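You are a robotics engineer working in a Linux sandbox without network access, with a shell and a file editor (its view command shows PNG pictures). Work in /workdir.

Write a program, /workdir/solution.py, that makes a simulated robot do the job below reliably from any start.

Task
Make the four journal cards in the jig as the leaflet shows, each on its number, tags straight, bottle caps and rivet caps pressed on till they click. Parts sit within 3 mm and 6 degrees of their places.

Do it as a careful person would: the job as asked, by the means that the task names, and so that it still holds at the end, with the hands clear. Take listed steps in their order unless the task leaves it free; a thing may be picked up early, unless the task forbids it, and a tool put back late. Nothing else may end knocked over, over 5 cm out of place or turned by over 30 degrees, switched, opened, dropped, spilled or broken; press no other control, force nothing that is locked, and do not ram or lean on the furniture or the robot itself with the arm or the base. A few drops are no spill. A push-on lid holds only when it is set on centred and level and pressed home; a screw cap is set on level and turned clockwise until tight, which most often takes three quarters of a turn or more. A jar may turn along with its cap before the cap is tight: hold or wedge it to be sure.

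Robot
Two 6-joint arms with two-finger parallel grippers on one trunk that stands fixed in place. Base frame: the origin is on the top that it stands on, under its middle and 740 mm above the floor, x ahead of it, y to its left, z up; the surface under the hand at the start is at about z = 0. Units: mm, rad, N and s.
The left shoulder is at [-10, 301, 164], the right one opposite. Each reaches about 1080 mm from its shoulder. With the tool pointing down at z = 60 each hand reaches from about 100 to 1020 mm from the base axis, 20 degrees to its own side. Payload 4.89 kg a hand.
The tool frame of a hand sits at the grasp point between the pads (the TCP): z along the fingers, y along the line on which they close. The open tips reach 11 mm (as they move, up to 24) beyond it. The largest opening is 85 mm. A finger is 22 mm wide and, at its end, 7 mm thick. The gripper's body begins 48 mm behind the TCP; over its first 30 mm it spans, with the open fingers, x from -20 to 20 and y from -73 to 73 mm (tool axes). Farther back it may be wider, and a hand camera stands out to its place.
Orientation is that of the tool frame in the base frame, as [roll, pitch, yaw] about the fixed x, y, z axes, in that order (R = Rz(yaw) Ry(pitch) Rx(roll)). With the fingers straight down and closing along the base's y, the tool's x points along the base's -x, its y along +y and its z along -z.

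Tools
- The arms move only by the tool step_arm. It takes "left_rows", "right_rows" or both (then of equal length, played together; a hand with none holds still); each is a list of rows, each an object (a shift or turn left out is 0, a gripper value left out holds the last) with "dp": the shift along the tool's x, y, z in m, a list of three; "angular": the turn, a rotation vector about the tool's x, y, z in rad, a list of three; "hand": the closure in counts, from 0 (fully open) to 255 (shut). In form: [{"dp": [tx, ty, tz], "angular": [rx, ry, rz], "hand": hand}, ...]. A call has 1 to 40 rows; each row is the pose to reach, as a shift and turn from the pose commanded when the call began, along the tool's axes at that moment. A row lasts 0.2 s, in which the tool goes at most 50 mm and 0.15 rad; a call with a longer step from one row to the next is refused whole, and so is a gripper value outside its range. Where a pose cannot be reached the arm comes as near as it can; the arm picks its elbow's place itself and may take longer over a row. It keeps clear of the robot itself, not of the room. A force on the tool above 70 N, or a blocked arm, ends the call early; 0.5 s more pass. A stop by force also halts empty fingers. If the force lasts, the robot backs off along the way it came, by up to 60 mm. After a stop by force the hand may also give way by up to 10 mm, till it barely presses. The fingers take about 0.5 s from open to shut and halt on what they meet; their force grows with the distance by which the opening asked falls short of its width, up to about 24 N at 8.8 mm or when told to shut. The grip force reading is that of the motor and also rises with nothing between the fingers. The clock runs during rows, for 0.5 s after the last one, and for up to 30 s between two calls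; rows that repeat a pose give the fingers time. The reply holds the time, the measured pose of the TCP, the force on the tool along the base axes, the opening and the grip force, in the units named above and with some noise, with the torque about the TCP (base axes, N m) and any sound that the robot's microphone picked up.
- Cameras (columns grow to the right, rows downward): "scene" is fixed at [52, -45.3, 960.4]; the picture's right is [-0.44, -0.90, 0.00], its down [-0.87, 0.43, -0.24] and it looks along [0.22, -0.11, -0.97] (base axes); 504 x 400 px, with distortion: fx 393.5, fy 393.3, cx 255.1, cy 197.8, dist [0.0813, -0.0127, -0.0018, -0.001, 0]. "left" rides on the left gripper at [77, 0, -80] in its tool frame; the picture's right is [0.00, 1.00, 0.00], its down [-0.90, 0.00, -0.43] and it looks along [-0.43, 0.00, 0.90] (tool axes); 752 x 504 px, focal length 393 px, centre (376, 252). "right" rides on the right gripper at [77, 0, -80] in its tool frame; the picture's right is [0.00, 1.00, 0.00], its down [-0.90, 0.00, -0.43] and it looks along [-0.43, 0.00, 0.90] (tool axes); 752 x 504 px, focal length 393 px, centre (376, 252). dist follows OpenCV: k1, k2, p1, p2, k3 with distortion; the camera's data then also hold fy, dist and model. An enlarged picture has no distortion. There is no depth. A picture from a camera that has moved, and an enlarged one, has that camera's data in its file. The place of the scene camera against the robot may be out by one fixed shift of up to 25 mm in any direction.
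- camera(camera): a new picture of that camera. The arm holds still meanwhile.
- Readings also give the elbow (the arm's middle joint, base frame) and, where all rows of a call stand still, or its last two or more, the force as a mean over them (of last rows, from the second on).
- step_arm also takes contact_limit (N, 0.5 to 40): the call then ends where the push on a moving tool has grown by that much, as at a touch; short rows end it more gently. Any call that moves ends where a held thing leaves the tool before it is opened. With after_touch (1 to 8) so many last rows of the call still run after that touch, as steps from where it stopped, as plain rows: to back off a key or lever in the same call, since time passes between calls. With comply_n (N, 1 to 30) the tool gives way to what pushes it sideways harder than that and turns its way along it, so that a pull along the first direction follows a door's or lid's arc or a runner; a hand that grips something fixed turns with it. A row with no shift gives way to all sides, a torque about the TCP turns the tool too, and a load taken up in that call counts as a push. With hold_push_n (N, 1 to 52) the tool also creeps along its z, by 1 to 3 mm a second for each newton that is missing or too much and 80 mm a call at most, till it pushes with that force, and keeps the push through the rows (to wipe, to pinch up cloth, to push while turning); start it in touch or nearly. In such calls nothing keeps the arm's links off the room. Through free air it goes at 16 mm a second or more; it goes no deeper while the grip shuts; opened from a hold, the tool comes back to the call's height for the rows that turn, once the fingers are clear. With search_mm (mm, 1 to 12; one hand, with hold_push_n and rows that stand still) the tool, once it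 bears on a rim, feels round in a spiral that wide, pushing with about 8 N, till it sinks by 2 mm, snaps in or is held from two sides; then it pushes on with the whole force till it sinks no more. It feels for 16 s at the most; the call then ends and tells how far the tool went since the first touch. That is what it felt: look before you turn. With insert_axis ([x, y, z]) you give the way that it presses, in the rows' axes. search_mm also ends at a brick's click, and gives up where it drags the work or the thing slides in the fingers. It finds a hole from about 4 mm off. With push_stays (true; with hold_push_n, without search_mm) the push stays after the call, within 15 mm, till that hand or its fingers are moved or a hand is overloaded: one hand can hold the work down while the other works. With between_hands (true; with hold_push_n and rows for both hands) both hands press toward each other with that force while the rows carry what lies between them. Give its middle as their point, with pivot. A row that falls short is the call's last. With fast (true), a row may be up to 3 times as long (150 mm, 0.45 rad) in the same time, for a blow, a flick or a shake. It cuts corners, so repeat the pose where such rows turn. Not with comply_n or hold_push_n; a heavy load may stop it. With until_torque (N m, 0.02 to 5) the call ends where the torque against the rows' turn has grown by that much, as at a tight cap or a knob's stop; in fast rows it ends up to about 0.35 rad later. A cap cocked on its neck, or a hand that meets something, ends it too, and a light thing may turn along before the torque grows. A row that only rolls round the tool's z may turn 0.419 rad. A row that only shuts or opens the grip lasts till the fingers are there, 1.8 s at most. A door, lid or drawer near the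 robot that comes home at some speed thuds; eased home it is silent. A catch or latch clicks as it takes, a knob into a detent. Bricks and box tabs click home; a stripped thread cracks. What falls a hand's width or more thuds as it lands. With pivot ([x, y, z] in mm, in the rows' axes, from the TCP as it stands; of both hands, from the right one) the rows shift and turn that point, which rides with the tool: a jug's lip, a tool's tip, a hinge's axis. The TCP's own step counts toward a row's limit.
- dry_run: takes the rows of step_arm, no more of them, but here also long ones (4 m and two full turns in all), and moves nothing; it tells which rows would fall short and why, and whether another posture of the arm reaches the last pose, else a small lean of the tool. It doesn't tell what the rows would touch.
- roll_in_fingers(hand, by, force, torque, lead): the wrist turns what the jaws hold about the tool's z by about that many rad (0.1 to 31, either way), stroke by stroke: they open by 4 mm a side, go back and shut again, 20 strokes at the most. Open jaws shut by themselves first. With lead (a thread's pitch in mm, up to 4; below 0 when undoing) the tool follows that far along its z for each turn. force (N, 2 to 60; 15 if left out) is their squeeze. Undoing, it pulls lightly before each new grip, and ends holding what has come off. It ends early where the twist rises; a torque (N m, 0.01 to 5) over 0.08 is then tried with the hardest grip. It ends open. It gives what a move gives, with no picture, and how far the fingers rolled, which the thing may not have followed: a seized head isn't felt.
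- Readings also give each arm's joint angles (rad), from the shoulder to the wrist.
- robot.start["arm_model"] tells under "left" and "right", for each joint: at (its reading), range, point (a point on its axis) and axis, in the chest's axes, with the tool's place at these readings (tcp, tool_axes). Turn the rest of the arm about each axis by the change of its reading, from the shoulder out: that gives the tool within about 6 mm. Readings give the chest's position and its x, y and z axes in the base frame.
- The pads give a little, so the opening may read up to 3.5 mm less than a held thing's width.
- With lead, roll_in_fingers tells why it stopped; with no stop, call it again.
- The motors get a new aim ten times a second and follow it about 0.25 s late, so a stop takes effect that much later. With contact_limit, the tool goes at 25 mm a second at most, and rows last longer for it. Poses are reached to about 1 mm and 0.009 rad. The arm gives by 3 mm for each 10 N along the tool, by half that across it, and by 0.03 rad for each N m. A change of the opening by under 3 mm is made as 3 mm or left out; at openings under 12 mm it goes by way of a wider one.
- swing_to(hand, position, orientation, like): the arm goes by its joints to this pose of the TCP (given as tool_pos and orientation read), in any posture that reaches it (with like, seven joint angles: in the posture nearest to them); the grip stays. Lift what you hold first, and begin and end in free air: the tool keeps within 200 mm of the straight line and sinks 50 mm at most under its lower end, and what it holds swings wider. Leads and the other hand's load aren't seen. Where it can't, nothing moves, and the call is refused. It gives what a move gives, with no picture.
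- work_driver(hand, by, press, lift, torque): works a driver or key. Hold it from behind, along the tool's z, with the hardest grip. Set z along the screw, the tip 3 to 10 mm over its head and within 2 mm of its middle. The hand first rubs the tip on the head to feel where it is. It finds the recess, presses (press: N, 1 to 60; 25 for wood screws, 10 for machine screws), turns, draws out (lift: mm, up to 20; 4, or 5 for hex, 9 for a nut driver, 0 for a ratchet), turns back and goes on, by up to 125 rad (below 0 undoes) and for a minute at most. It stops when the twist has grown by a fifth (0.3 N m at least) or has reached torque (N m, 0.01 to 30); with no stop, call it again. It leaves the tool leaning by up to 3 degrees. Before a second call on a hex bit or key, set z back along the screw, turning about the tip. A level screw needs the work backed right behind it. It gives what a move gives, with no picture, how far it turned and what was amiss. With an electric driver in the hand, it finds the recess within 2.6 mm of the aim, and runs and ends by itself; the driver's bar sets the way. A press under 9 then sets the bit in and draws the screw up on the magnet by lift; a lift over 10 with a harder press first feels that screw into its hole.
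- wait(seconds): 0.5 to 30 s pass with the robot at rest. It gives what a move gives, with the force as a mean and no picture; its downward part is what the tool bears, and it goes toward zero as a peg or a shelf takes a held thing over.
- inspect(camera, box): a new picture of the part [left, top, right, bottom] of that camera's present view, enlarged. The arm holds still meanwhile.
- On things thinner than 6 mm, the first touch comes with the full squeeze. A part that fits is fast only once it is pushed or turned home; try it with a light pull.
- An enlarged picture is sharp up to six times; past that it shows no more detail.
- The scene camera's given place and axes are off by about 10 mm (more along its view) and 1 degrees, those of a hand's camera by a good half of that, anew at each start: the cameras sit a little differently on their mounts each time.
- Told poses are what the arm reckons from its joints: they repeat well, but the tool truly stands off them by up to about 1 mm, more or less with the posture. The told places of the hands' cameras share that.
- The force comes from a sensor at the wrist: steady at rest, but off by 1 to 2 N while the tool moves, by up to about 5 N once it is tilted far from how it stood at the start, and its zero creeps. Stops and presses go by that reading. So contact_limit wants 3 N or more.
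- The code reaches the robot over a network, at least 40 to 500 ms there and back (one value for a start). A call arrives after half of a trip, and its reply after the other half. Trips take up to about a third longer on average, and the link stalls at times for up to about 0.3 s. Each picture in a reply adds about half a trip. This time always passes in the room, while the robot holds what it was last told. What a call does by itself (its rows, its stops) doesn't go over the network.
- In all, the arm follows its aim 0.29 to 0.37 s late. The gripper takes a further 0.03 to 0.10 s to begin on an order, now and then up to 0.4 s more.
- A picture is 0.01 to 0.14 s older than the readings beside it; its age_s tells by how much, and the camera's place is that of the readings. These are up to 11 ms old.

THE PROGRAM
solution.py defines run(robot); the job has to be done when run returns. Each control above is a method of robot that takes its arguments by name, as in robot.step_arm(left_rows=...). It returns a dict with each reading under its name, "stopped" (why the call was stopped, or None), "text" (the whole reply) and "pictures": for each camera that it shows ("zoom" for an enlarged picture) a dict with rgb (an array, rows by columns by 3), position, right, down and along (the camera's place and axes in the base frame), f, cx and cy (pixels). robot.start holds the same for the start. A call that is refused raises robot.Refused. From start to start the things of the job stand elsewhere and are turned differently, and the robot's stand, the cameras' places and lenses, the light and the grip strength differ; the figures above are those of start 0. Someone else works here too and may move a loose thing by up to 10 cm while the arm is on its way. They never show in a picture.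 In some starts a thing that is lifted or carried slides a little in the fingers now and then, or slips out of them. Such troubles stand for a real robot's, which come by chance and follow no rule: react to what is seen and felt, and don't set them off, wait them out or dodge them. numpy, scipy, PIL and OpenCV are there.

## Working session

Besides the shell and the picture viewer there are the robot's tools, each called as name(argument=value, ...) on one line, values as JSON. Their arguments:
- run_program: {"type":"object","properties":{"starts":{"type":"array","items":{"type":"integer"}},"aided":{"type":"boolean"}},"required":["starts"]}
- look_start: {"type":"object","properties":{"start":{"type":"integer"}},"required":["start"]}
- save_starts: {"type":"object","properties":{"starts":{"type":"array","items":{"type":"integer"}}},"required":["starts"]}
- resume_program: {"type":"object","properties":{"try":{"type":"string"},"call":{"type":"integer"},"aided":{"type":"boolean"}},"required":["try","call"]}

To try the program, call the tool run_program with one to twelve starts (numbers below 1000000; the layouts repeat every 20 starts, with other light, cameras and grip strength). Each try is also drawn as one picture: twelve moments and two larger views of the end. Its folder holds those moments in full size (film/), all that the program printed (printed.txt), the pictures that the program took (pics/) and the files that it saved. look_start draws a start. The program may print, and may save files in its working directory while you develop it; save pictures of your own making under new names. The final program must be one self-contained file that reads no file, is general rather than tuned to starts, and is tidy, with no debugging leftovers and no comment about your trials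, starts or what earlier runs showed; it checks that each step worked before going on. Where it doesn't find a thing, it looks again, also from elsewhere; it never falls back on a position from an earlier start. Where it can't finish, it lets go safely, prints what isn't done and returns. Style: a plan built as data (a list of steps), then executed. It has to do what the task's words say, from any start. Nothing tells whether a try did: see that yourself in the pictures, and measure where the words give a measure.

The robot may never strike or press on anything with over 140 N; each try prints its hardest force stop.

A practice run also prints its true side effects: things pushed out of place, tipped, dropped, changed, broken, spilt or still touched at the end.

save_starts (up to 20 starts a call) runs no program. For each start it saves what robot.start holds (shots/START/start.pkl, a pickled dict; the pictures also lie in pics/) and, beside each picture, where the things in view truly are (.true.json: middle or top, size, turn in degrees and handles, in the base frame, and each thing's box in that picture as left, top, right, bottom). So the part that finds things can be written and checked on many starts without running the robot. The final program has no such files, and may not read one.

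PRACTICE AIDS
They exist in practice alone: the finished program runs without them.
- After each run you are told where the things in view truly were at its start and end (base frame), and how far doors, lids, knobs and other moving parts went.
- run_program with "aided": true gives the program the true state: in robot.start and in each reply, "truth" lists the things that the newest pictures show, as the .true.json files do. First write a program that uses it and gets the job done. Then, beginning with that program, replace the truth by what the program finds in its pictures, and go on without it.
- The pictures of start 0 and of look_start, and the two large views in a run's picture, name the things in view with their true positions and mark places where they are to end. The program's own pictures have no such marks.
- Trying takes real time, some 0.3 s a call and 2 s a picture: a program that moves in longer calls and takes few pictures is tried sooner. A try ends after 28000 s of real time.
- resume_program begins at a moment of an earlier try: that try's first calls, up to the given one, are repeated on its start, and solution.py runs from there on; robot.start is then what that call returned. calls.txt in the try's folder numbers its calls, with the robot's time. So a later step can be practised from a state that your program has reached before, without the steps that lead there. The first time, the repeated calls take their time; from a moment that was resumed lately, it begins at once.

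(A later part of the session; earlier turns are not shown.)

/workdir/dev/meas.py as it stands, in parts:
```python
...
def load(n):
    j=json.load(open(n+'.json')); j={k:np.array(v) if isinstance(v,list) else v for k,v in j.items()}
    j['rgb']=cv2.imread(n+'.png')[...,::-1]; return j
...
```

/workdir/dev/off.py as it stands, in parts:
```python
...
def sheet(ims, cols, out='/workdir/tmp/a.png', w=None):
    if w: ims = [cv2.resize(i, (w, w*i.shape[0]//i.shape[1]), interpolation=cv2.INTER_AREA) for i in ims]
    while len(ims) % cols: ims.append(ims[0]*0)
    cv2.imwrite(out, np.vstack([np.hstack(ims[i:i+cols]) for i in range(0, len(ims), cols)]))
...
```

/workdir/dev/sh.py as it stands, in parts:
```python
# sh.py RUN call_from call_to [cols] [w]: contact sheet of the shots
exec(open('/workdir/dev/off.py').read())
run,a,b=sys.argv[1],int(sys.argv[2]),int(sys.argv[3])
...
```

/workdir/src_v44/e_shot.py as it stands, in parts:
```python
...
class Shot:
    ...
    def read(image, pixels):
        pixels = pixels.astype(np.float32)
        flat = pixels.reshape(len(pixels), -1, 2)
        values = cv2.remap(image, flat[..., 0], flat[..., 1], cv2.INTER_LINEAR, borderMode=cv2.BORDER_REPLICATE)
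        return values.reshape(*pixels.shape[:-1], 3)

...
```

```bash
cd /workdir && cat src/i_work.py
```

```text
# ---------------------------------------------------------------- the steps

RELEASE = 7.0
NUDGES = [(0.8, 0), (-0.8, 0), (0, 0.8), (0, -0.8)]
PRESS_FORCES = (20, 28, 36)
DRAG_PUSH = 4.5
EDGE_GIVE = 2.8         # by how much later than their ends the sides of the pads bear on something
ROUNDS, TURNS = 8, 3    # tries at a step in one turn, and the turns that it gets


@dataclass
class Step:
    """Put a part on the card with this number, or a card into its pocket."""
    kind: Kind
    number: int
    place: Pose             # in the frame of the card or pocket
    after: Kind = None      # what has to be on that card already
    label: object = None
    review: bool = False    # whether it has been done before, and is only made good if need be

    def __str__(self):
        return f'card {self.number}' if self.kind is CARD else f'{self.kind.name} on card {self.number}'

    @property
    def key(self):
        return self.kind, self.number


def card_step(number, review=False):
    return Step(CARD, number, Pose.flat(0, 0, POCKET.height), label=number, review=review)


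class Fitter:
    """Carries out steps in a surveyed cell."""

    def __init__(self, cell):
        self.cell, self.planner = cell, Planner(cell)
        self.last_seen = {}

    def base(self, step):
        return self.cell.pockets[step.number] if step.kind is CARD else self.cell.placed[CARD, step.number]

    def seat(self, step):
        return self.base(step).pose @ step.place

    def execute(self, plan):
        """Do the steps in their order; gives for each None or the reason why it is not done.

        A step that fails gets another turn after the others of its kind, whose parts may have been in the way.
        """
        faults = {}
        for _, steps in itertools.groupby(plan, key=lambda step: step.kind):
            for _ in range(TURNS):
                outcomes = [(step, self.perform(step)) for step in steps]
                faults.update((str(step), fault) for step, fault in outcomes)
                steps = [step for step, fault in outcomes if fault and not isinstance(fault, Missing)]
        return faults

    def perform(self, step):
        """Do a step, trying again after mishaps; gives None or the reason why it is not done."""
        placed, review, reason = self.cell.placed, step.review, 'it could not be brought into a good hold'
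        finish = {CAP: self.press, RIVET: self.press, TAG: self.straighten}.get(step.kind, lambda step: None)
        for _ in range(ROUNDS):
            for kind in (CARD, step.after) if step.after else ():
                if (kind, step.number) not in placed:
                    return f'the {kind.name} under it is missing'
            try:
                if step.key not in placed:
                    self.advance(step)
                elif review:
                    self.confirm(step)
                if step.key in placed:
                    return finish(step)
            except Missing as trouble:
                return trouble
            except SETBACKS as trouble:
                reason = trouble
                print(f'Mishap: {step} ({reason}).')
                at_card = step.after and np.hypot(*(self.cell.active.pose.p - self.seat(step).p)[:2]) < 50
                self.free_hand(step)
                if at_card:
                    self.perform(card_step(step.number, review=True))
        return reason

    def advance(self, step):
        """Bring a part for a step to its seat or, failing that, to where it can be taken better."""
        part = self.find(step)
        grasp = self.approach(step, part)
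        if self.seated(step, part):
            self.cell.loose.remove(part)
            self.cell.placed[step.key] = part
        elif grasp.haul is not None:
            self.drag(part, grasp)
        else:
            self.take(part, grasp)
            if grasp.goal is None:
                self.lay_down(grasp.hand, step)
            else:
                self.put(grasp.hand, step, grasp.goal)

    def free_hand(self, step):
        """After a mishap: lay a held part down, note where a dropped one fell, and lift the fingers."""
        hand = self.cell.active
        for _ in range(3):
            with suppress(*SETBACKS):
                if hand.load:
                    hand.check_grip()
                    self.lay_down(hand, step)
        if hand.load:
            part = self.let_go(hand)
            self.last_seen[part.kind, part.label] = part.pose.p
        with suppress(Trouble):
            hand.rise()

    # ---- taking

    def find(self, step):
        """The nearest part for a step; one that has gone astray is looked for first."""
        seat, sort = self.seat(step).p, (step.kind, step.label)
        matches = [part for part in self.cell.loose if (part.kind, part.label) == sort]
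        if not matches or sort in self.last_seen:
            stray = self.cell.search(*sort, self.last_seen.pop(sort, seat), everywhere=not matches)
            matches = [stray] if stray else matches
        if not matches:
            raise Missing(f'the {step.kind.name} cannot be found')
        return min(matches, key=lambda part: (part.put_off, np.linalg.norm(part.pose.p - seat)))

    def lose(self, part):
        self.cell.loose = [other for other in self.cell.loose if other is not part]
        self.last_seen[part.kind, part.label] = part.pose.p
        raise Trouble(f'the {part} is not where it was')

    def approach(self, step, part):
        """Hover over a part, ready to take it, and see exactly how it lies; gives the grasp."""
        cell = self.cell
        if part.rough and not cell.examine(part):
            self.lose(part)
        for _ in range(3):
            if self.seated(step, part):
                return None
            before, grasp = part.pose, self.planner.choose(part, self.seat(step))
            self.planner.tried.append(part.pose @ grasp.hold.tool)
            shots = cell.view_twice(grasp.hand, part, self.planner.tried[-1], grasp.hold.opening)
            if not cell.locate(part, shots) or part.label != step.label:
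                self.lose(part)
            if np.dot(part.pose.apart(before), [1, 30]) < 4:
                return grasp
            self.planner.tried.pop()
        raise Trouble(f'the {part} looks different each time')

    def pinch(self, hand, part, hold):
        """Come down over a part with open fingers and close them on it."""
        way, tool = HANDLING[part.kind], part.pose @ hold.tool
        above = tool.shifted(3 * UP)
        hand.settle(above.shifted(-(part.kind.height + 3) * tool.R[:, 2]))
        if hand.feel([above, tool.shifted(-4 * UP) if hold.grounded else tool], 4):
            if hand.pose.p[2] - tool.p[2] > 2.2:
                self.planner.bumped.append(tool)
                raise Trouble(f'the fingers met something on their way to the {part}')
            hand.play([hand.aim.shifted((tip_reach(hold.width) - tip_reach(hold.opening) - 0.4) * UP)] * 2)
        hand.grip(hold.width - way.squeeze)
        if not -3 < hand.gap - hold.width < 2:
            hand.grip(hold.opening)
            self.planner.bumped.append(tool)
            raise Trouble(f'the fingers did not close squarely on the {part}')

    def take(self, part, grasp):
        hand = grasp.hand
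        self.pinch(hand, part, grasp.hold)
        self.cell.loose.remove(part)
        hand.load, hand.hold = part, replace(grasp.hold, tool=part.pose.inverse() @ hand.pose)
        hand.rise()

    def drag(self, part, grasp):
        """Press lightly on a part with the shut fingertips and slide it along."""
        hand, tool = grasp.hand, part.pose @ grasp.hold.tool
        part.rough, slope = True, PAD_WIDTH / 2 * np.sin(part.pose.tilt)
        self.planner.hauls.append((part.middle, grasp.haul))
        hand.settle(tool.shifted((4 + slope) * UP))
        idle, tool = hand.force[2], tool.shifted(-EDGE_GIVE * np.sin(tool.tilt) * UP)
        if not hand.feel([tool.shifted(-(7 + slope) * UP)], 4) or abs(hand.pose.p[2] - tool.p[2]) > 2.5 + slope:
            raise Trouble(f'the fingertips did not come down on the {part}')
        start, count = hand.pose.p, round(np.linalg.norm(grasp.haul) / 6)
        for _ in range(count):
            pressed = hand.aim.shifted(np.clip((hand.force[2] - idle - DRAG_PUSH) / STIFFNESS, -2.5, 2.5) * UP)
            ahead = pressed.shifted(grasp.haul / count)
            if hand.play([pressed, pressed, *line(pressed, ahead, 4), ahead, ahead], contact_limit=12):
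                break
        part.pose = part.pose.shifted(at_height(hand.pose.p - start, 0))
        hand.rise()

    # ---- putting

    def gauge(self, hand, shot):
        """Measure how the part sits in the fingers; gives how far over its seat the fingertips will stop it."""
        part, way, expected = hand.load, HANDLING[hand.load.kind], hand.carried
        starts, trials = [(0, LEVEL, 0), (0, TILTED, 0.09), (0, LOOSE, 0.18)], []
        if part.kind is RIVET:
            starts = [(shift, LEVEL, abs(shift) / 200) for shift in (0, 3, -3, 6, -6)]
        for shift, slack, doubt in starts:
            part.pose = expected.shifted(at_height(shift * hand.pose.R[:, 0], 0))
            trials.append((fit(part, [shot], slack, 5 if slack is LOOSE else 2.5) - doubt, part.pose))
        share, part.pose = max(trials, key=lambda trial: trial[0])
        if share > 0.35:
            hand.hold.tool = part.pose.inverse() @ hand.pose
        slid = np.linalg.norm((hand.pose.R.T @ (part.pose.p - expected.p))[::2])
        stop = tips_below(hand.pose, hand.hold.width, part.pose.p[2]) - way.room
        if share < 0.35 or part.pose.tilt > 10 * DEG or stop > way.lead - 0.7 or part.kind is RIVET and slid > 2:
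            raise Trouble(f'the {part} sits askew in the fingers')
        return stop

    def lower(self, hand, tool, lead, end):
        """Come straight down to a height over a pose, or till something is felt; gives the height reached."""
        hand.settle(tool.shifted((lead + 3) * UP))
        hand.feel([tool.shifted(end * UP)], 4.5, 0.8)
        return hand.pose.p[2] - tool.p[2]

    def let_go(self, hand):
        part, hand.load = hand.load, None
        part.pose = hand.carried
        hand.grip(hand.hold.width + RELEASE)
        return part

    def lay_down(self, hand, step):
        """Set the held part down on a free spot, to be taken afresh."""
        tool = self.planner.landing(hand, self.seat(step))
        self.cell.travel(hand, hovering(tool))
        if self.lower(hand, tool, 12, -6) > 10:
            self.planner.blocked.append(tool.p)
            raise Trouble(f'there is no room to lay the {hand.load} down')
        part = self.let_go(hand)
        part.rough, part.put_off = True, -1
        self.cell.loose.append(part)
        hand.rise()

    def put(self, hand, step, goal):
        """Set the held part on its seat; a cap is let go just above where it would begin to click."""
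        cell, way, base, earlier = self.cell, HANDLING[step.kind], self.base(step), self.seat(step)
        shots = cell.view_twice(hand, base, earlier @ goal @ hand.hold.tool)
        if not cell.pin_down(base, shots) and base.kind is CARD:
            raise Trouble(f'the {base} cannot be made out')
        shot = shots[-1]
        for offset in [(0, 0), (earlier.p - self.seat(step).p)[:2], *NUDGES]:
            engaged = max(way.engaged, self.gauge(hand, shot) + 0.5)
            held = hand.carried
            hold = hand.hold.tool if step.kind is CARD else Pose.flat(*held.p, held.yaw).inverse() @ hand.pose
            tool = (self.seat(step) @ goal @ hold).shifted([*offset, 0])
            hand.heard = ''
            if self.lower(hand, tool, way.lead, way.loose + 0.6 if way.loose else -1.5) < engaged:
                break
            hand.rise()
            shot = hand.shoot(frame(hand.load, hand.carried))
        else:
            raise Trouble(f'the {hand.load} does not go down into its place')
        part = cell.placed[step.key] = self.let_go(hand)
        part.pose = (self.seat(step) @ goal).shifted(way.loose * UP)
        if not self.glance(hand, step):
            self.confirm(step)

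    # ---- checking and finishing

    def seated(self, step, part, within=4.0):
        """Whether a part sits on its seat; a tag on its post may still have to be turned straight."""
        off = self.seat(step).inverse() @ part.pose
        pin, rim = np.array([TAG_HOLE * (part.kind is TAG), 0, 0]), part.kind.rims[..., :3]
        raised = (off @ rim - rim)[..., 2] - HANDLING[part.kind].loose / 2
        return (np.hypot(*(off @ pin - pin)[:2]) < within and np.abs(raised).max() < 2.6
                and abs(off.yaw) < {CARD: 4, TAG: 30}.get(part.kind, 360) * DEG and off.tilt < 8 * DEG)

    def glance(self, hand, step):
        """Lift the fingers off a part; tells whether it plainly sits on its seat."""
        part = self.cell.placed[step.key]
        hand.rise()
        share = fit(part, [hand.shoot(frame(part))], LEVEL, 2, self.cell.cover(part))
        return share > 0.55 and self.seated(step, part, 1.8)

    def confirm(self, step):
        """Look at a placed part from two sides; if it is off its seat, it counts as loose again."""
        cell, part = self.cell, self.cell.placed[step.key]
        found = cell.examine(part)
        if found and self.seated(step, part):
            return
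        del cell.placed[step.key]
        if not found:
            self.lose(part)
        cell.loose.append(part)
        part.put_off = -1
        raise Trouble(f'the {part} did not settle in its place')

    def straighten(self, step):
        """Turn a tag about its post till it lies straight; gives None once it does."""
        cell, part = self.cell, self.cell.placed[step.key]
        post = Pose.flat(TAG_HOLE, 0, 0)
        for tolerance in (3, 3.5, 4, 5):
            skew = wrap(self.seat(step).yaw - part.pose.yaw)
            if abs(skew) < tolerance * DEG:
                return None
            grasp = self.planner.best(part, [Place(self.seat(step))], np.inf, True)
            if grasp.hand is None:
                break
            hand = grasp.hand
            cell.travel(hand, hovering(part.pose @ grasp.hold.tool), grasp.hold.opening)
            self.pinch(hand, part, grasp.hold)
            swing = part.pose @ post @ spun(skew) @ (part.pose @ post).inverse()
            hand.play(line(hand.aim, swing @ hand.aim, 1) + [swing @ hand.aim] * 2)
            hand.grip(grasp.hold.width + RELEASE)
            part.pose = swing @ part.pose
            if not self.glance(hand, step):
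                self.confirm(step)
        return 'it is not straight'

    def press(self, step):
        """Press a cap home with the shut fingertips; gives None once it has clicked."""
        cell, part = self.cell, self.cell.placed[step.key]
        clicked = 'snap' in cell.active.heard
        hand, tool = self.planner.presser(part, self.seat(step))
        for force in PRESS_FORCES:
            hand.heard = ''
            cell.travel(hand, hovering(tool), 0)
            hand.settle(tool.shifted(5 * UP), 0.8)
            hand.feel([tool.shifted(-(3 + force / 2) * UP)], force)
            hand.rise()
            if clicked or 'snap' in hand.heard:
                part.pose, hand.heard = Pose(self.seat(step).p, part.pose.R), ''
                return None
        self.confirm(step)
        return 'it did not click'


NUMBERS = (8, 5, 3, 9)
COLOURS = ('yellow', 'white', 'orange', 'pink')
TAG_PLACE = Pose.flat(TAG_POST[0] - TAG_HOLE, TAG_POST[1], 3)
PLAN = [
    *(card_step(n) for n in NUMBERS),
    *(Step(DAISY, n, Pose.flat(*DAISY_POST, 3), CARD, colour) for n, colour in zip(NUMBERS, COLOURS)),
    *(Step(CAP, n, Pose.flat(*DAISY_POST, 6), DAISY) for n in NUMBERS),
    *(Step(TAG, n, TAG_PLACE, CARD) for n in NUMBERS),
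    *(Step(RIVET, n, Pose.flat(*TAG_POST, 6), TAG) for n in NUMBERS),
    *(step for n in NUMBERS for step in (card_step(n, review=True), Step(TAG, n, TAG_PLACE, CARD, review=True)))]


def run(robot):
    cell = Cell(robot)
    try:
        cell.survey()
        faults = Fitter(cell).execute(PLAN)
    except SETBACKS as trouble:
        faults = {'all four cards': trouble}
    with suppress(Trouble):
        cell.park(cell.active)
    for step, fault in faults.items():
        if fault:
            print(f'Not done: {step} ({fault}).')
    if not any(faults.values()):
        print('All four cards are made.')
```

```bash
cd /workdir && cat > solution.py <<'EOF'
def run(robot):
    print(robot.start['stopped']); print(robot.start['text'][:1500])
EOF
cat src/g_hold.py
```

```text
# ---------------------------------------------------------------- ways to hold a part

@dataclass
class Handling:
    """How a kind of part is held and fitted; heights count from its foot."""
    width: float            # between the pads
    plays: tuple            # by how much more they open to come down over it, the best first
    squeeze: float          # by how much less they are told to open when they hold it
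    headings: tuple         # of the hand against the part, in degrees
    pitch: int              # the step, in degrees, by which the part may be spun
    span: float             # half the length along which the pads have to bear
    bearing: tuple          # the heights at which they can bear
    depths: tuple           # to which the fingertips may go, the best first
    lying: float            # the foot's height where the part is laid out
    stand: list             # what it lies on there: rails or a peg, each as x, length and width
    lead: float             # how far above its seat it first meets the posts or guides
    engaged: float          # how far above its seat it is safe to let go
    loose: float = 0.0      # how far above its seat it rests till it is pressed on
    places: tuple = (0,)    # where along its x it may be held, the best first
    room: float = 0.0       # for the fingertips below its seat
    tipped: tuple = ()      # the tilts at which it is set down on its way back to upright
    detour: float = 12.0    # the cost of laying it down on the way
    loyalty: float = 0.5    # the worth of seating it turned just as it was laid out
    awkward: float = 30.0   # the cost of a grasp from which on dragging it clear is considered

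    @property
    def spins(self):
        return [spun(angle * DEG) for angle in range(0, 360, self.pitch)]


HANDLING = {
    CARD: Handling(56, (12, 6), 4.5, (0, 180), 360, 5, (2.5,), (-3.5, 0, -6, 1), 17, [(-28, 8, 38), (28, 8, 38)],
                   5, 3.5, places=(0, -15, 15, -31, 31), room=7),
    DAISY: Handling(36.9, (10, 5), 4.5, (15,), 30, 4.9, (2.5,), (-2.6, -4, 0, -6, 1), 17, [(0, 16, 16)],
                    8, 5.5, loyalty=3),
    CAP: Handling(29, (10, 5), 4.5, (0,), 30, 0, (2.2,), (-1.8, -4, 0, 1), 15, [(0, 18, 18)],
                  5, 3.8, 1.3, tipped=(60 * DEG, 66 * DEG), loyalty=2),
    TAG: Handling(18, (10, 5), 4.5, (0, 180), 360, 3, (0.5, 2.5), (-2.6, -4, 0, -6, 1), 17, [(0, 26, 8)],
                  8, 5.5, places=(-6, 3, 13, -12), tipped=(74 * DEG,)),
    RIVET: Handling(13, (8,), 8, (0,), 10, 0, (0, 2, 4, 6.5), (0,), 4, [],
                    5, 3.8, 1.9, tipped=(np.pi / 2, 22 * DEG), detour=5, awkward=14)}
LEANS = np.array([0, 6, 12, 18, 24, 30, 37, 45, 53, 60]) * DEG
FLATTEST = 76 * DEG     # lean of a hand that sets a part down
TILT_COST = 20.0        # of leaving a part tilted by one radian
LIFT, HOVER = 9.0, 82.0


@dataclass(eq=False)
class Hold:
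    tool: Pose              # in the part's frame
    before: float           # the part's tilt where it is picked up
    after: float            # and where it is set down
    grounded: bool          # whether the fingertips go down to the surface that it lies on
    cost: float
    width: float = 0.0      # of the part between the pads
    opening: float = 0.0    # of the fingers as they come down
    spin: float = 0.0       # of the tool round the part's axis, from the plane in which the part tips


def hovering(tool):
    """The pose, straight back from this one, in which the fingers clear all the parts."""
    return tool.shifted(tool.R[:, 2] * min(0, tool.p[2] - HOVER) / -tool.R[2, 2])


def tips_below(tool, width, level):
    """How far the fingertips reach below a level."""
    return level - (tool @ [[side * PAD_WIDTH / 2, 0, tip_reach(width)] for side in (-1, 1)])[:, 2].min()


def purchase(way, tool, span):
    """How far from their edges the pads bear on a part."""
    points = tool.inverse() @ [[(x, 0, z) for x in (-span, span)] for z in way.bearing]
    inside = np.minimum(tip_reach(way.width) - points[..., 2], (PAD_WIDTH / 2 - np.abs(points[..., 0])) / 1.5)
    return inside.min(axis=1).max()


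def shifts_of(kind, before, after, lean, depth):
    """The holds that differ only in where along the pads' ends the part sits."""
    way, holds = HANDLING[kind], []
    for shift in np.arange(-14.0, 15):
        axes = pointing(0, -lean if before else lean)
        tool = Pose([shift, 0, 0] - tip_reach(way.width) * axes[:, 2], axes)
        tool = kind.stance(before).inverse() @ tool.shifted(tips_below(tool, way.width, depth) * UP)
        grip, down = purchase(way, tool, way.span * (after == before)), kind.stance(after) @ tool
        drop = max(0, tips_below(down, way.width, 0)) if after != before else 0
        steepest = max(lean, np.pi - down.tilt)
        if grip > 0.4 and drop < 5 and steepest < FLATTEST:
            cost = steepest / DEG / 6 + 1.5 * max(0, 3.5 - grip) ** 2 - 0.05 * grip + 0.02 * abs(shift)
            holds.append(Hold(tool, before, after, depth >= 0, cost + 0.3 * drop ** 2 + TILT_COST * after))
    return holds


def variants(kind, hold):
    """A hold from all sides, at all places along the part, and with the fingers more or less open."""
    way, tipping = HANDLING[kind], hold.after != hold.before
    grips = [(way.width, place, heading * DEG, 3 * (place != way.places[0]) + abs(place - way.places[0]) / 15)
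             for place in way.places for heading in way.headings]
    if kind is TAG and not tipping:
        grips += [(TAG.size[0], 0, (heading + skew) * DEG, 5 + abs(skew) / 2)
                  for heading in (90, 270) for skew in (0, 10, -10)]
    for (width, place, heading, cost), mirror, play in itertools.product(grips, (0, np.pi), way.plays):
        pads = Pose.flat(0, 0, tip_reach(way.width) - tip_reach(width), mirror)
        yield replace(hold, tool=Pose.flat(place, 0, 0, heading) @ hold.tool @ pads, spin=heading * tipping,
                      width=width, opening=width + play, cost=hold.cost + cost + 2 * (play < way.plays[0]))


def holds_of(kind):
    """The ways to hold a part, the best first; those that tip it toward upright come before those that do not."""
    way, holds = HANDLING[kind], []
    for before, lean, (rank, depth) in itertools.product(kind.restings, LEANS, enumerate(way.depths)):
        for after in {min(before, tilt) for tilt in (before, *way.tipped)}:
            shifts = shifts_of(kind, before, after, lean, depth)
            if shifts:
                best = min(range(len(shifts)), key=lambda k: shifts[k].cost)
                for hold in shifts[best::-2] if kind is RIVET and not before else [shifts[best]]:
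                    holds += variants(kind, replace(hold, cost=hold.cost + 1.2 * rank))
    return sorted(holds, key=lambda hold: hold.cost)


HOLDS = {kind: holds_of(kind) for kind in HANDLING}
```

resume_program(try="044_start262", call=519)

```text
start 262: the program ran to its end; ended at 943 s after 0 calls; force stops 1, the hardest at 70 N; side effects: none; picture: runs/045_start262/film.png
truly, at the start (base frame, mm): number eight card middle [356.0, 151.0, 23.0], turned -91.0 degrees; yellow daisy middle [316.0, -337.0, 19.0], turned -90.0 degrees; wish tag middle [424.0, 139.0, 19.0], turned -91.0 degrees; number five card middle [270.0, 152.0, 23.0], turned -91.0 degrees; white daisy middle [452.0, -337.0, 19.0], turned -90.0 degrees; wish tag middle [423.0, 49.0, 19.0], turned -91.0 degrees; number three card middle [355.0, 39.0, 23.0], turned -91.0 degrees; orange daisy middle [248.0, -337.0, 19.0], turned -90.0 degrees; wish tag middle [474.0, 139.0, 19.0], turned -91.0 degrees; number nine card middle [269.0, 40.0, 23.0], turned -91.0 degrees; pink daisy middle [384.0, -337.0, 19.0], turned -90.0 degrees; wish tag middle [473.0, 49.0, 19.0], turned -91.0 degrees; navy bottle cap middle [248.0, -403.0, 19.0], turned -90.0 degrees; brass rivet cap middle [163.0, -344.0, 5.0], turned -44.0 degrees; navy bottle cap middle [316.0, -403.0, 19.0], turned -90.0 degrees; brass rivet cap middle [472.0, -248.0, 5.0], turned 79.0 degrees
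truly, at the end (base frame, mm): number eight card middle [381.0, -104.0, 26.0], turned -90.0 degrees; yellow daisy middle [382.0, -84.0, 25.0], turned -89.0 degrees; wish tag middle [275.0, -127.0, 25.0], turned -89.0 degrees; number five card middle [382.0, -214.0, 26.0], turned -90.0 degrees; white daisy middle [381.0, -194.0, 25.0], turned -90.0 degrees; wish tag middle [366.0, -126.0, 25.0], turned -90.0 degrees; number three card middle [290.0, -104.0, 26.0], turned -90.0 degrees; orange daisy middle [289.0, -84.0, 25.0], turned -90.0 degrees; wish tag middle [275.0, -238.0, 25.0], turned -89.0 degrees; number nine card middle [290.0, -215.0, 26.0], turned -90.0 degrees; pink daisy middle [290.0, -194.0, 25.0], turned -91.0 degrees; wish tag middle [366.0, -237.0, 25.0], turned -90.0 degrees; navy bottle cap middle [290.0, -84.0, 30.0], turned -90.0 degrees; brass rivet cap middle [367.0, -225.0, 31.0], turned -135.0 degrees; navy bottle cap middle [382.0, -194.0, 30.0], turned -91.0 degrees; brass rivet cap middle [366.0, -115.0, 31.0], turned -8.0 degrees
stopped in row 3 (left hand): the force on the tool passed its limit at 70 N (the readings are from after the stop); the commanded pose is now the measured one
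time_s: 943.4
left_tool_pos: [484.5, -499.8, 25.6]
left_orientation: [3.138, 0.647, 1.814]
left_force: [-3.1, -1.9, 1.0]
left_mean force: [-2.33, 0.25, 2.27]
left_moment: [0.11, -0.35, 0.27]
left_finger_gap: 3.5
left_finger_force: 0.2
left_joint angles: [0.953, 1.276, 0.0, 0.625, 2.513, 1.351, -0.305]
left_elbow: [290.0, 85.1, 288.0]
right_tool_pos: [199.8, -286.3, 559.4]
right_orientation: [-3.142, -0.002, -3.142]
right_force: [1.2, 0.9, 0.4]
right_mean force: [1.41, 0.73, 0.28]
right_moment: [-0.13, 0.18, -0.03]
right_finger_gap: 85.0
right_finger_force: 0.1
right_joint angles: [-0.002, -0.579, 0.0, 1.349, 0.768, 1.571, -0.002]
right_elbow: [-172.9, -412.2, 520.0]
left joints allow a turn about the tool's z of: [2.618, -3.316]
chest position: [0.2, -0.0, 164.0]
chest axes: [[1.0, 0.0, 0.0], [0.0, 1.0, 0.0], [0.0, 0.0, 1.0]]
stops so far: 1, the hardest at 70 N
stopped in row 3 (left hand): the force on the tool passed its limit at 70 N (the readings are from after the stop); the commanded pose is now the measured one
```

```bash
cd /workdir && ls runs/044_start262/pics | grep png | sed -n '125,150p' | tr '\n' ' '; ls runs/045_start262 runs/045_start262/film runs/045_start262/pics; cat dev/off.py | head -60
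```

```text
514_zoom.png 516_zoom.png 525_zoom.png 532_zoom.png 535_zoom.png 537_zoom.png 539_zoom.png 552_zoom.png 554_zoom.png 556_zoom.png 558_zoom.png 560_zoom.png 562_zoom.png 564_zoom.png 576_zoom.png 578_zoom.png 580_zoom.png 582_zoom.png 598_zoom.png 600_zoom.png 602_zoom.png 604_zoom.png 612_zoom.png 615_zoom.png 620_zoom.png 626_zoom.png runs/045_start262:
calls.txt
film
film.png
printed.txt
solution.py

runs/045_start262/film:
00_0s.png
01_41s.png
02_69s.png
03_118s.png
04_185s.png
05_231s.png
06_326s.png
07_404s.png
08_556s.png
09_766s.png
10_851s.png
11_943s.png
import glob, json, pickle, sys, time
exec(''.join(open(f).read() for f in sorted(glob.glob('/workdir/src/*.py'))))
np.set_printoptions(precision=2, suppress=True, linewidth=200)
class FakeRobot:
    def __init__(s, k=0): s.start = pickle.load(open(f'/workdir/shots/{k%40}/start.pkl', 'rb'))
def loadshot(name, gap=85, hand=None, correction=None):
    name = name.replace('.png', '')
    j = json.load(open(name+'.json')); j['rgb'] = cv2.imread(name+'.png')[..., ::-1]
    hand = hand or Hand(FakeRobot(), 'left'); hand.gap = gap
    if correction is not None: hand.correction = correction
    s = Shot(j, hand, []); s.blockers = hand.blockers(s.told @ CAMERA_MOUNT.inverse()); return s
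def canvas(shot, k=1, gamma=1.0):
    im = (255*(shot.rgb[..., ::-1]/255)**gamma).astype(np.uint8)
    return cv2.resize(im, None, fx=k, fy=k, interpolation=cv2.INTER_CUBIC)
def dots(im, shot, P, col=(0, 255, 0), k=1, r=1):
    for u, v in (shot.project(np.reshape(P, (-1, 3)))+.5)*k-.5: cv2.circle(im, (int(round(u)), int(round(v))), r, col, -1)
def draw(im, shot, thing, col=(0, 255, 0), k=1, r=0):
    P = thing.pose @ shot.outline(thing.kind, thing.pose)[:, :3]; ok = shot.shows(P)
    dots(im, shot, P[ok], col, k, r); dots(im, shot, P[~ok], (0, 0, 255), k, r)
def sheet(ims, cols, out='/workdir/tmp/a.png', w=None):
    if w: ims = [cv2.resize(i, (w, w*i.shape[0]//i.shape[1]), interpolation=cv2.INTER_AREA) for i in ims]
    while len(ims) % cols: ims.append(ims[0]*0)
    cv2.imwrite(out, np.vstack([np.hstack(ims[i:i+cols]) for i in range(0, len(ims), cols)]))
CAL0 = nudge(np.array([-0.61, -1.56, -8.94, 0.00336, 0.00439, 0.00723]))
def loadstate(run, only=None):
    st = pickle.load(open(f'/workdir/runs/{run}/state.pkl', 'rb'))
    hands = {s: Hand(FakeRobot(int(run.split('start')[1])), s) for s in ('left', 'right')}
    for s, h in hands.items(): h.correction = Pose(*st['cal'][s][:2]); h.white = st['cal'][s][2]; h.gap = 85
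    shots = []
    files = sorted(glob.glob(f'/workdir/runs/{run}/pics/*_zoom.png'), key=lambda f: int(f.split('/')[-1].split('_')[0]))
    st['files'] = files
    for k, d in enumerate(st['shots']):
        if only is not None and k not in only: shots.append(None); continue
        if d['rgb'] is None: d['rgb'] = cv2.imread(files[k])[..., ::-1]
        p, R = d['told']; h = hands[d['side']]; h.gap = d.get('gap', 85)
        s = Shot(dict(rgb=d['rgb'], position=p, right=R[:, 0], down=R[:, 1], along=R[:, 2], f=d['f'], cx=d['middle'][0]+.5, cy=d['middle'][1]+.5), h, [])
        s.blockers = h.blockers(s.told @ CAMERA_MOUNT.inverse()); shots.append(s)
    return st, hands, shots
def drawsolid(im, s, so, col=(255, 0, 255), k=1):
    p, R, size, _ = so; P = Pose(p, R); h = np.array(size, float)/2
    if max(size) > 1000: return
    c = loop([(h[0], h[1]), (-h[0], h[1]), (-h[0], -h[1]), (h[0], -h[1])], size[2], 4)[:, :3]
    dots(im, s, P @ c, col, k, 0)
KINDS = {k.name: k for k in (CARD, TAG, DAISY, CAP, RIVET, POCKET)}
def loadcell(k, path=None):
    st = pickle.load(open(path or f"/workdir/runs/{'019' if k < 12 else '020'}_start{k}/survey.pkl", 'rb'))
    cell = Cell(FakeRobot(k))
    solids = [Solid(Pose(p, R), size, r) for p, R, size, r in st['solids']]
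    cell.tall, cell.low, cell.tiles = solids[:st['ntall']], solids[st['ntall']:], st['tiles']
    if path is None: cell.tall = (list(MAST) if isinstance(MAST, (list, tuple)) else [MAST]) + cell.tall[1:]
    if path is None: cell.tall[-1].pose.p[1] += 80
    for n, p, R, label in st['things']:
        t = Thing(KINDS[n], Pose(p, R), label)
        if n == 'rivet cap' and path is None: t.pose.p[2] = max(s.pose.p[2]+s.size[2] for s in cell.low if s.size[0] > 100 and (np.abs(s.pose.inverse() @ p)[:2] < np.array(s.size[:2])/2).all())
        if n == 'pocket': cell.pockets[label] = t
        else: cell.loose.append(t)
    for h in cell.hands:
        h.aligned = True; h.aim = h.pose = h.home; h.angles = h.arm.joints(h.home)
    return cell
def show(g, part):ls: cannot access 'runs/045_start262/pics': No such file or directory
```

resume_program(try="044_start262", call=518)

```text
start 262: the program ran to its end; ended at 942 s after 0 calls; force stops 0; side effects: none; picture: runs/046_start262/film.png
truly, at the start (base frame, mm): number eight card middle [356.0, 151.0, 23.0], turned -91.0 degrees; yellow daisy middle [316.0, -337.0, 19.0], turned -90.0 degrees; wish tag middle [424.0, 139.0, 19.0], turned -91.0 degrees; number five card middle [270.0, 152.0, 23.0], turned -91.0 degrees; white daisy middle [452.0, -337.0, 19.0], turned -90.0 degrees; wish tag middle [423.0, 49.0, 19.0], turned -91.0 degrees; number three card middle [355.0, 39.0, 23.0], turned -91.0 degrees; orange daisy middle [248.0, -337.0, 19.0], turned -90.0 degrees; wish tag middle [474.0, 139.0, 19.0], turned -91.0 degrees; number nine card middle [269.0, 40.0, 23.0], turned -91.0 degrees; pink daisy middle [384.0, -337.0, 19.0], turned -90.0 degrees; wish tag middle [473.0,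 49.0, 19.0], turned -91.0 degrees; navy bottle cap middle [248.0, -403.0, 19.0], turned -90.0 degrees; brass rivet cap middle [163.0, -344.0, 5.0], turned -44.0 degrees; navy bottle cap middle [316.0, -403.0, 19.0], turned -90.0 degrees; brass rivet cap middle [472.0, -248.0, 5.0], turned 79.0 degrees
truly, at the end (base frame, mm): number eight card middle [381.0, -104.0, 26.0], turned -90.0 degrees; yellow daisy middle [382.0, -84.0, 25.0], turned -89.0 degrees; wish tag middle [275.0, -127.0, 25.0], turned -89.0 degrees; number five card middle [382.0, -214.0, 26.0], turned -90.0 degrees; white daisy middle [381.0, -194.0, 25.0], turned -90.0 degrees; wish tag middle [366.0, -126.0, 25.0], turned -90.0 degrees; number three card middle [290.0, -104.0, 26.0], turned -90.0 degrees; orange daisy middle [289.0, -84.0, 25.0], turned -90.0 degrees; wish tag middle [275.0, -238.0, 25.0], turned -89.0 degrees; number nine card middle [290.0, -215.0, 26.0], turned -90.0 degrees; pink daisy middle [290.0, -194.0, 25.0], turned -91.0 degrees; wish tag middle [366.0, -237.0, 25.0], turned -90.0 degrees; navy bottle cap middle [290.0, -84.0, 30.0], turned -90.0 degrees; brass rivet cap middle [367.0, -225.0, 31.0], turned -135.0 degrees; navy bottle cap middle [382.0, -194.0, 30.0], turned -91.0 degrees; brass rivet cap middle [366.0, -115.0, 31.0], turned -8.0 degrees
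None
time_s: 941.7
left_tool_pos: [484.7, -500.4, 25.6]
left_orientation: [3.136, 0.649, 1.812]
left_force: [-1.9, -1.1, 0.0]
left_moment: [0.06, -0.28, 0.23]
left_finger_gap: 21.7
left_finger_force: 0.2
left_joint angles: [0.953, 1.278, 0.0, 0.62, 2.513, 1.351, -0.305]
left_elbow: [290.1, 83.8, 287.0]
right_tool_pos: [199.8, -286.1, 559.2]
right_orientation: [-3.142, -0.002, -3.142]
right_force: [1.4, 0.7, 0.4]
right_moment: [-0.11, 0.2, -0.04]
right_finger_gap: 85.0
right_finger_force: 0.0
right_joint angles: [-0.002, -0.579, 0.0, 1.349, 0.768, 1.571, -0.002]
right_elbow: [-172.9, -411.9, 519.9]
left joints allow a turn about the tool's z of: [2.618, -3.316]
chest position: [0.2, -0.0, 164.0]
chest axes: [[1.0, 0.0, 0.0], [0.0, 1.0, 0.0], [0.0, 0.0, 1.0]]
```

```bash
cd /workdir && cat > tmp/v.py <<'EOF'
exec(open('/workdir/dev/off.py').read())
import os
run=sys.argv[1]; want=[int(a) for a in sys.argv[2:]]
calls=[int(l.split()[0]) for l in open(f'/workdir/runs/{run}/calls.txt') if 'inspect' in l]
files = sorted(glob.glob(f'/workdir/runs/{run}/pics/*_zoom.png'), key=lambda f: int(f.split('/')[-1].split('_')[0]))
print(len(calls), len(files))
ims=[]
for c,f in zip(calls,files):
    if want[0]<=c<=want[1]:
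        im=cv2.imread(f); cv2.putText(im,str(c),(8,45),0,1.5,(0,255,255),3); ims.append(im); j=json.load(open(f[:-3]+'json')); print(c,f,j['position'],j['along'],j['f'])
sheet(ims,4,w=470)
EOF
python tmp/v.py 044_start262 485 589
```

```text
179 179
485 /workdir/runs/044_start262/pics/535_zoom.png [478.1, -438.0, 234.7] [-0.1571, 0.0898, -0.9835] 1426.0
487 /workdir/runs/044_start262/pics/537_zoom.png [394.6, -399.8, 165.0] [0.2756, -0.7739, -0.5703] 1943.3
489 /workdir/runs/044_start262/pics/539_zoom.png [380.4, -360.7, 112.5] [0.2778, -0.7753, -0.5674] 2359.7
501 /workdir/runs/044_start262/pics/552_zoom.png [395.7, -359.6, 151.3] [-0.1467, -0.8108, -0.5667] 2359.7
503 /workdir/runs/044_start262/pics/554_zoom.png [458.0, -352.7, 111.2] [-0.1456, -0.8122, -0.5649] 2359.7
505 /workdir/runs/044_start262/pics/556_zoom.png [342.7, -351.8, 162.3] [0.4133, -0.7134, -0.5658] 930.0
507 /workdir/runs/044_start262/pics/558_zoom.png [400.5, -364.7, 168.0] [0.4122, -0.7133, -0.5668] 1924.4
509 /workdir/runs/044_start262/pics/560_zoom.png [488.5, -341.4, 168.1] [0.0001, -0.8242, -0.5663] 2359.7
511 /workdir/runs/044_start262/pics/562_zoom.png [456.2, -387.9, 156.1] [0.2169, -0.8602, -0.4614] 2227.1
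513 /workdir/runs/044_start262/pics/564_zoom.png [448.0, -354.2, 98.9] [0.2171, -0.8605, -0.4609] 2347.2
524 /workdir/runs/044_start262/pics/576_zoom.png [510.4, -407.5, 235.1] [0.0001, 0.1807, -0.9835] 1920.5
526 /workdir/runs/044_start262/pics/578_zoom.png [436.9, -312.9, 172.2] [0.7135, -0.4093, -0.5687] 1943.3
528 /workdir/runs/044_start262/pics/580_zoom.png [518.0, -437.0, 204.0] [0.5604, 0.4073, -0.7211] 2202.4
530 /workdir/runs/044_start262/pics/582_zoom.png [493.3, -480.4, 149.7] [0.5606, 0.4072, -0.7211] 2002.2
545 /workdir/runs/044_start262/pics/598_zoom.png [532.4, -410.2, 244.5] [0.0015, 0.1813, -0.9834] 2043.5
547 /workdir/runs/044_start262/pics/600_zoom.png [469.4, -292.2, 207.5] [0.3252, -0.5607, -0.7614] 1643.1
549 /workdir/runs/044_start262/pics/602_zoom.png [450.0, -294.9, 162.7] [0.5691, -0.2173, -0.7931] 2202.4
551 /workdir/runs/044_start262/pics/604_zoom.png [428.7, -361.1, 142.9] [0.5691, -0.2173, -0.7931] 2053.8
559 /workdir/runs/044_start262/pics/612_zoom.png [292.3, -68.6, 180.3] [-0.2086, -0.5729, -0.7926] 861.8
561 /workdir/runs/044_start262/pics/615_zoom.png [311.1, -16.8, 143.0] [-0.2089, -0.5725, -0.7929] 616.1
566 /workdir/runs/044_start262/pics/620_zoom.png [311.8, -19.1, 143.6] [-0.2229, -0.5663, -0.7935] 1792.4
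572 /workdir/runs/044_start262/pics/626_zoom.png [338.9, -360.2, 190.3] [0.321, -0.3334, -0.8865] 2359.7
574 /workdir/runs/044_start262/pics/628_zoom.png [410.6, -434.9, 190.8] [0.3237, -0.332, -0.886] 2202.4
576 /workdir/runs/044_start262/pics/630_zoom.png [481.0, -392.4, 156.8] [0.0628, -0.882, -0.4671] 2347.2
578 /workdir/runs/044_start262/pics/632_zoom.png [478.4, -358.7, 98.8] [0.0643, -0.8835, -0.4642] 2359.7
587 /workdir/runs/044_start262/pics/642_zoom.png [478.8, -361.5, 192.4] [0.023, -0.3334, -0.9425] 2347.2
589 /workdir/runs/044_start262/pics/644_zoom.png [484.9, -448.5, 192.5] [0.0225, -0.3329, -0.9428] 2359.7
```

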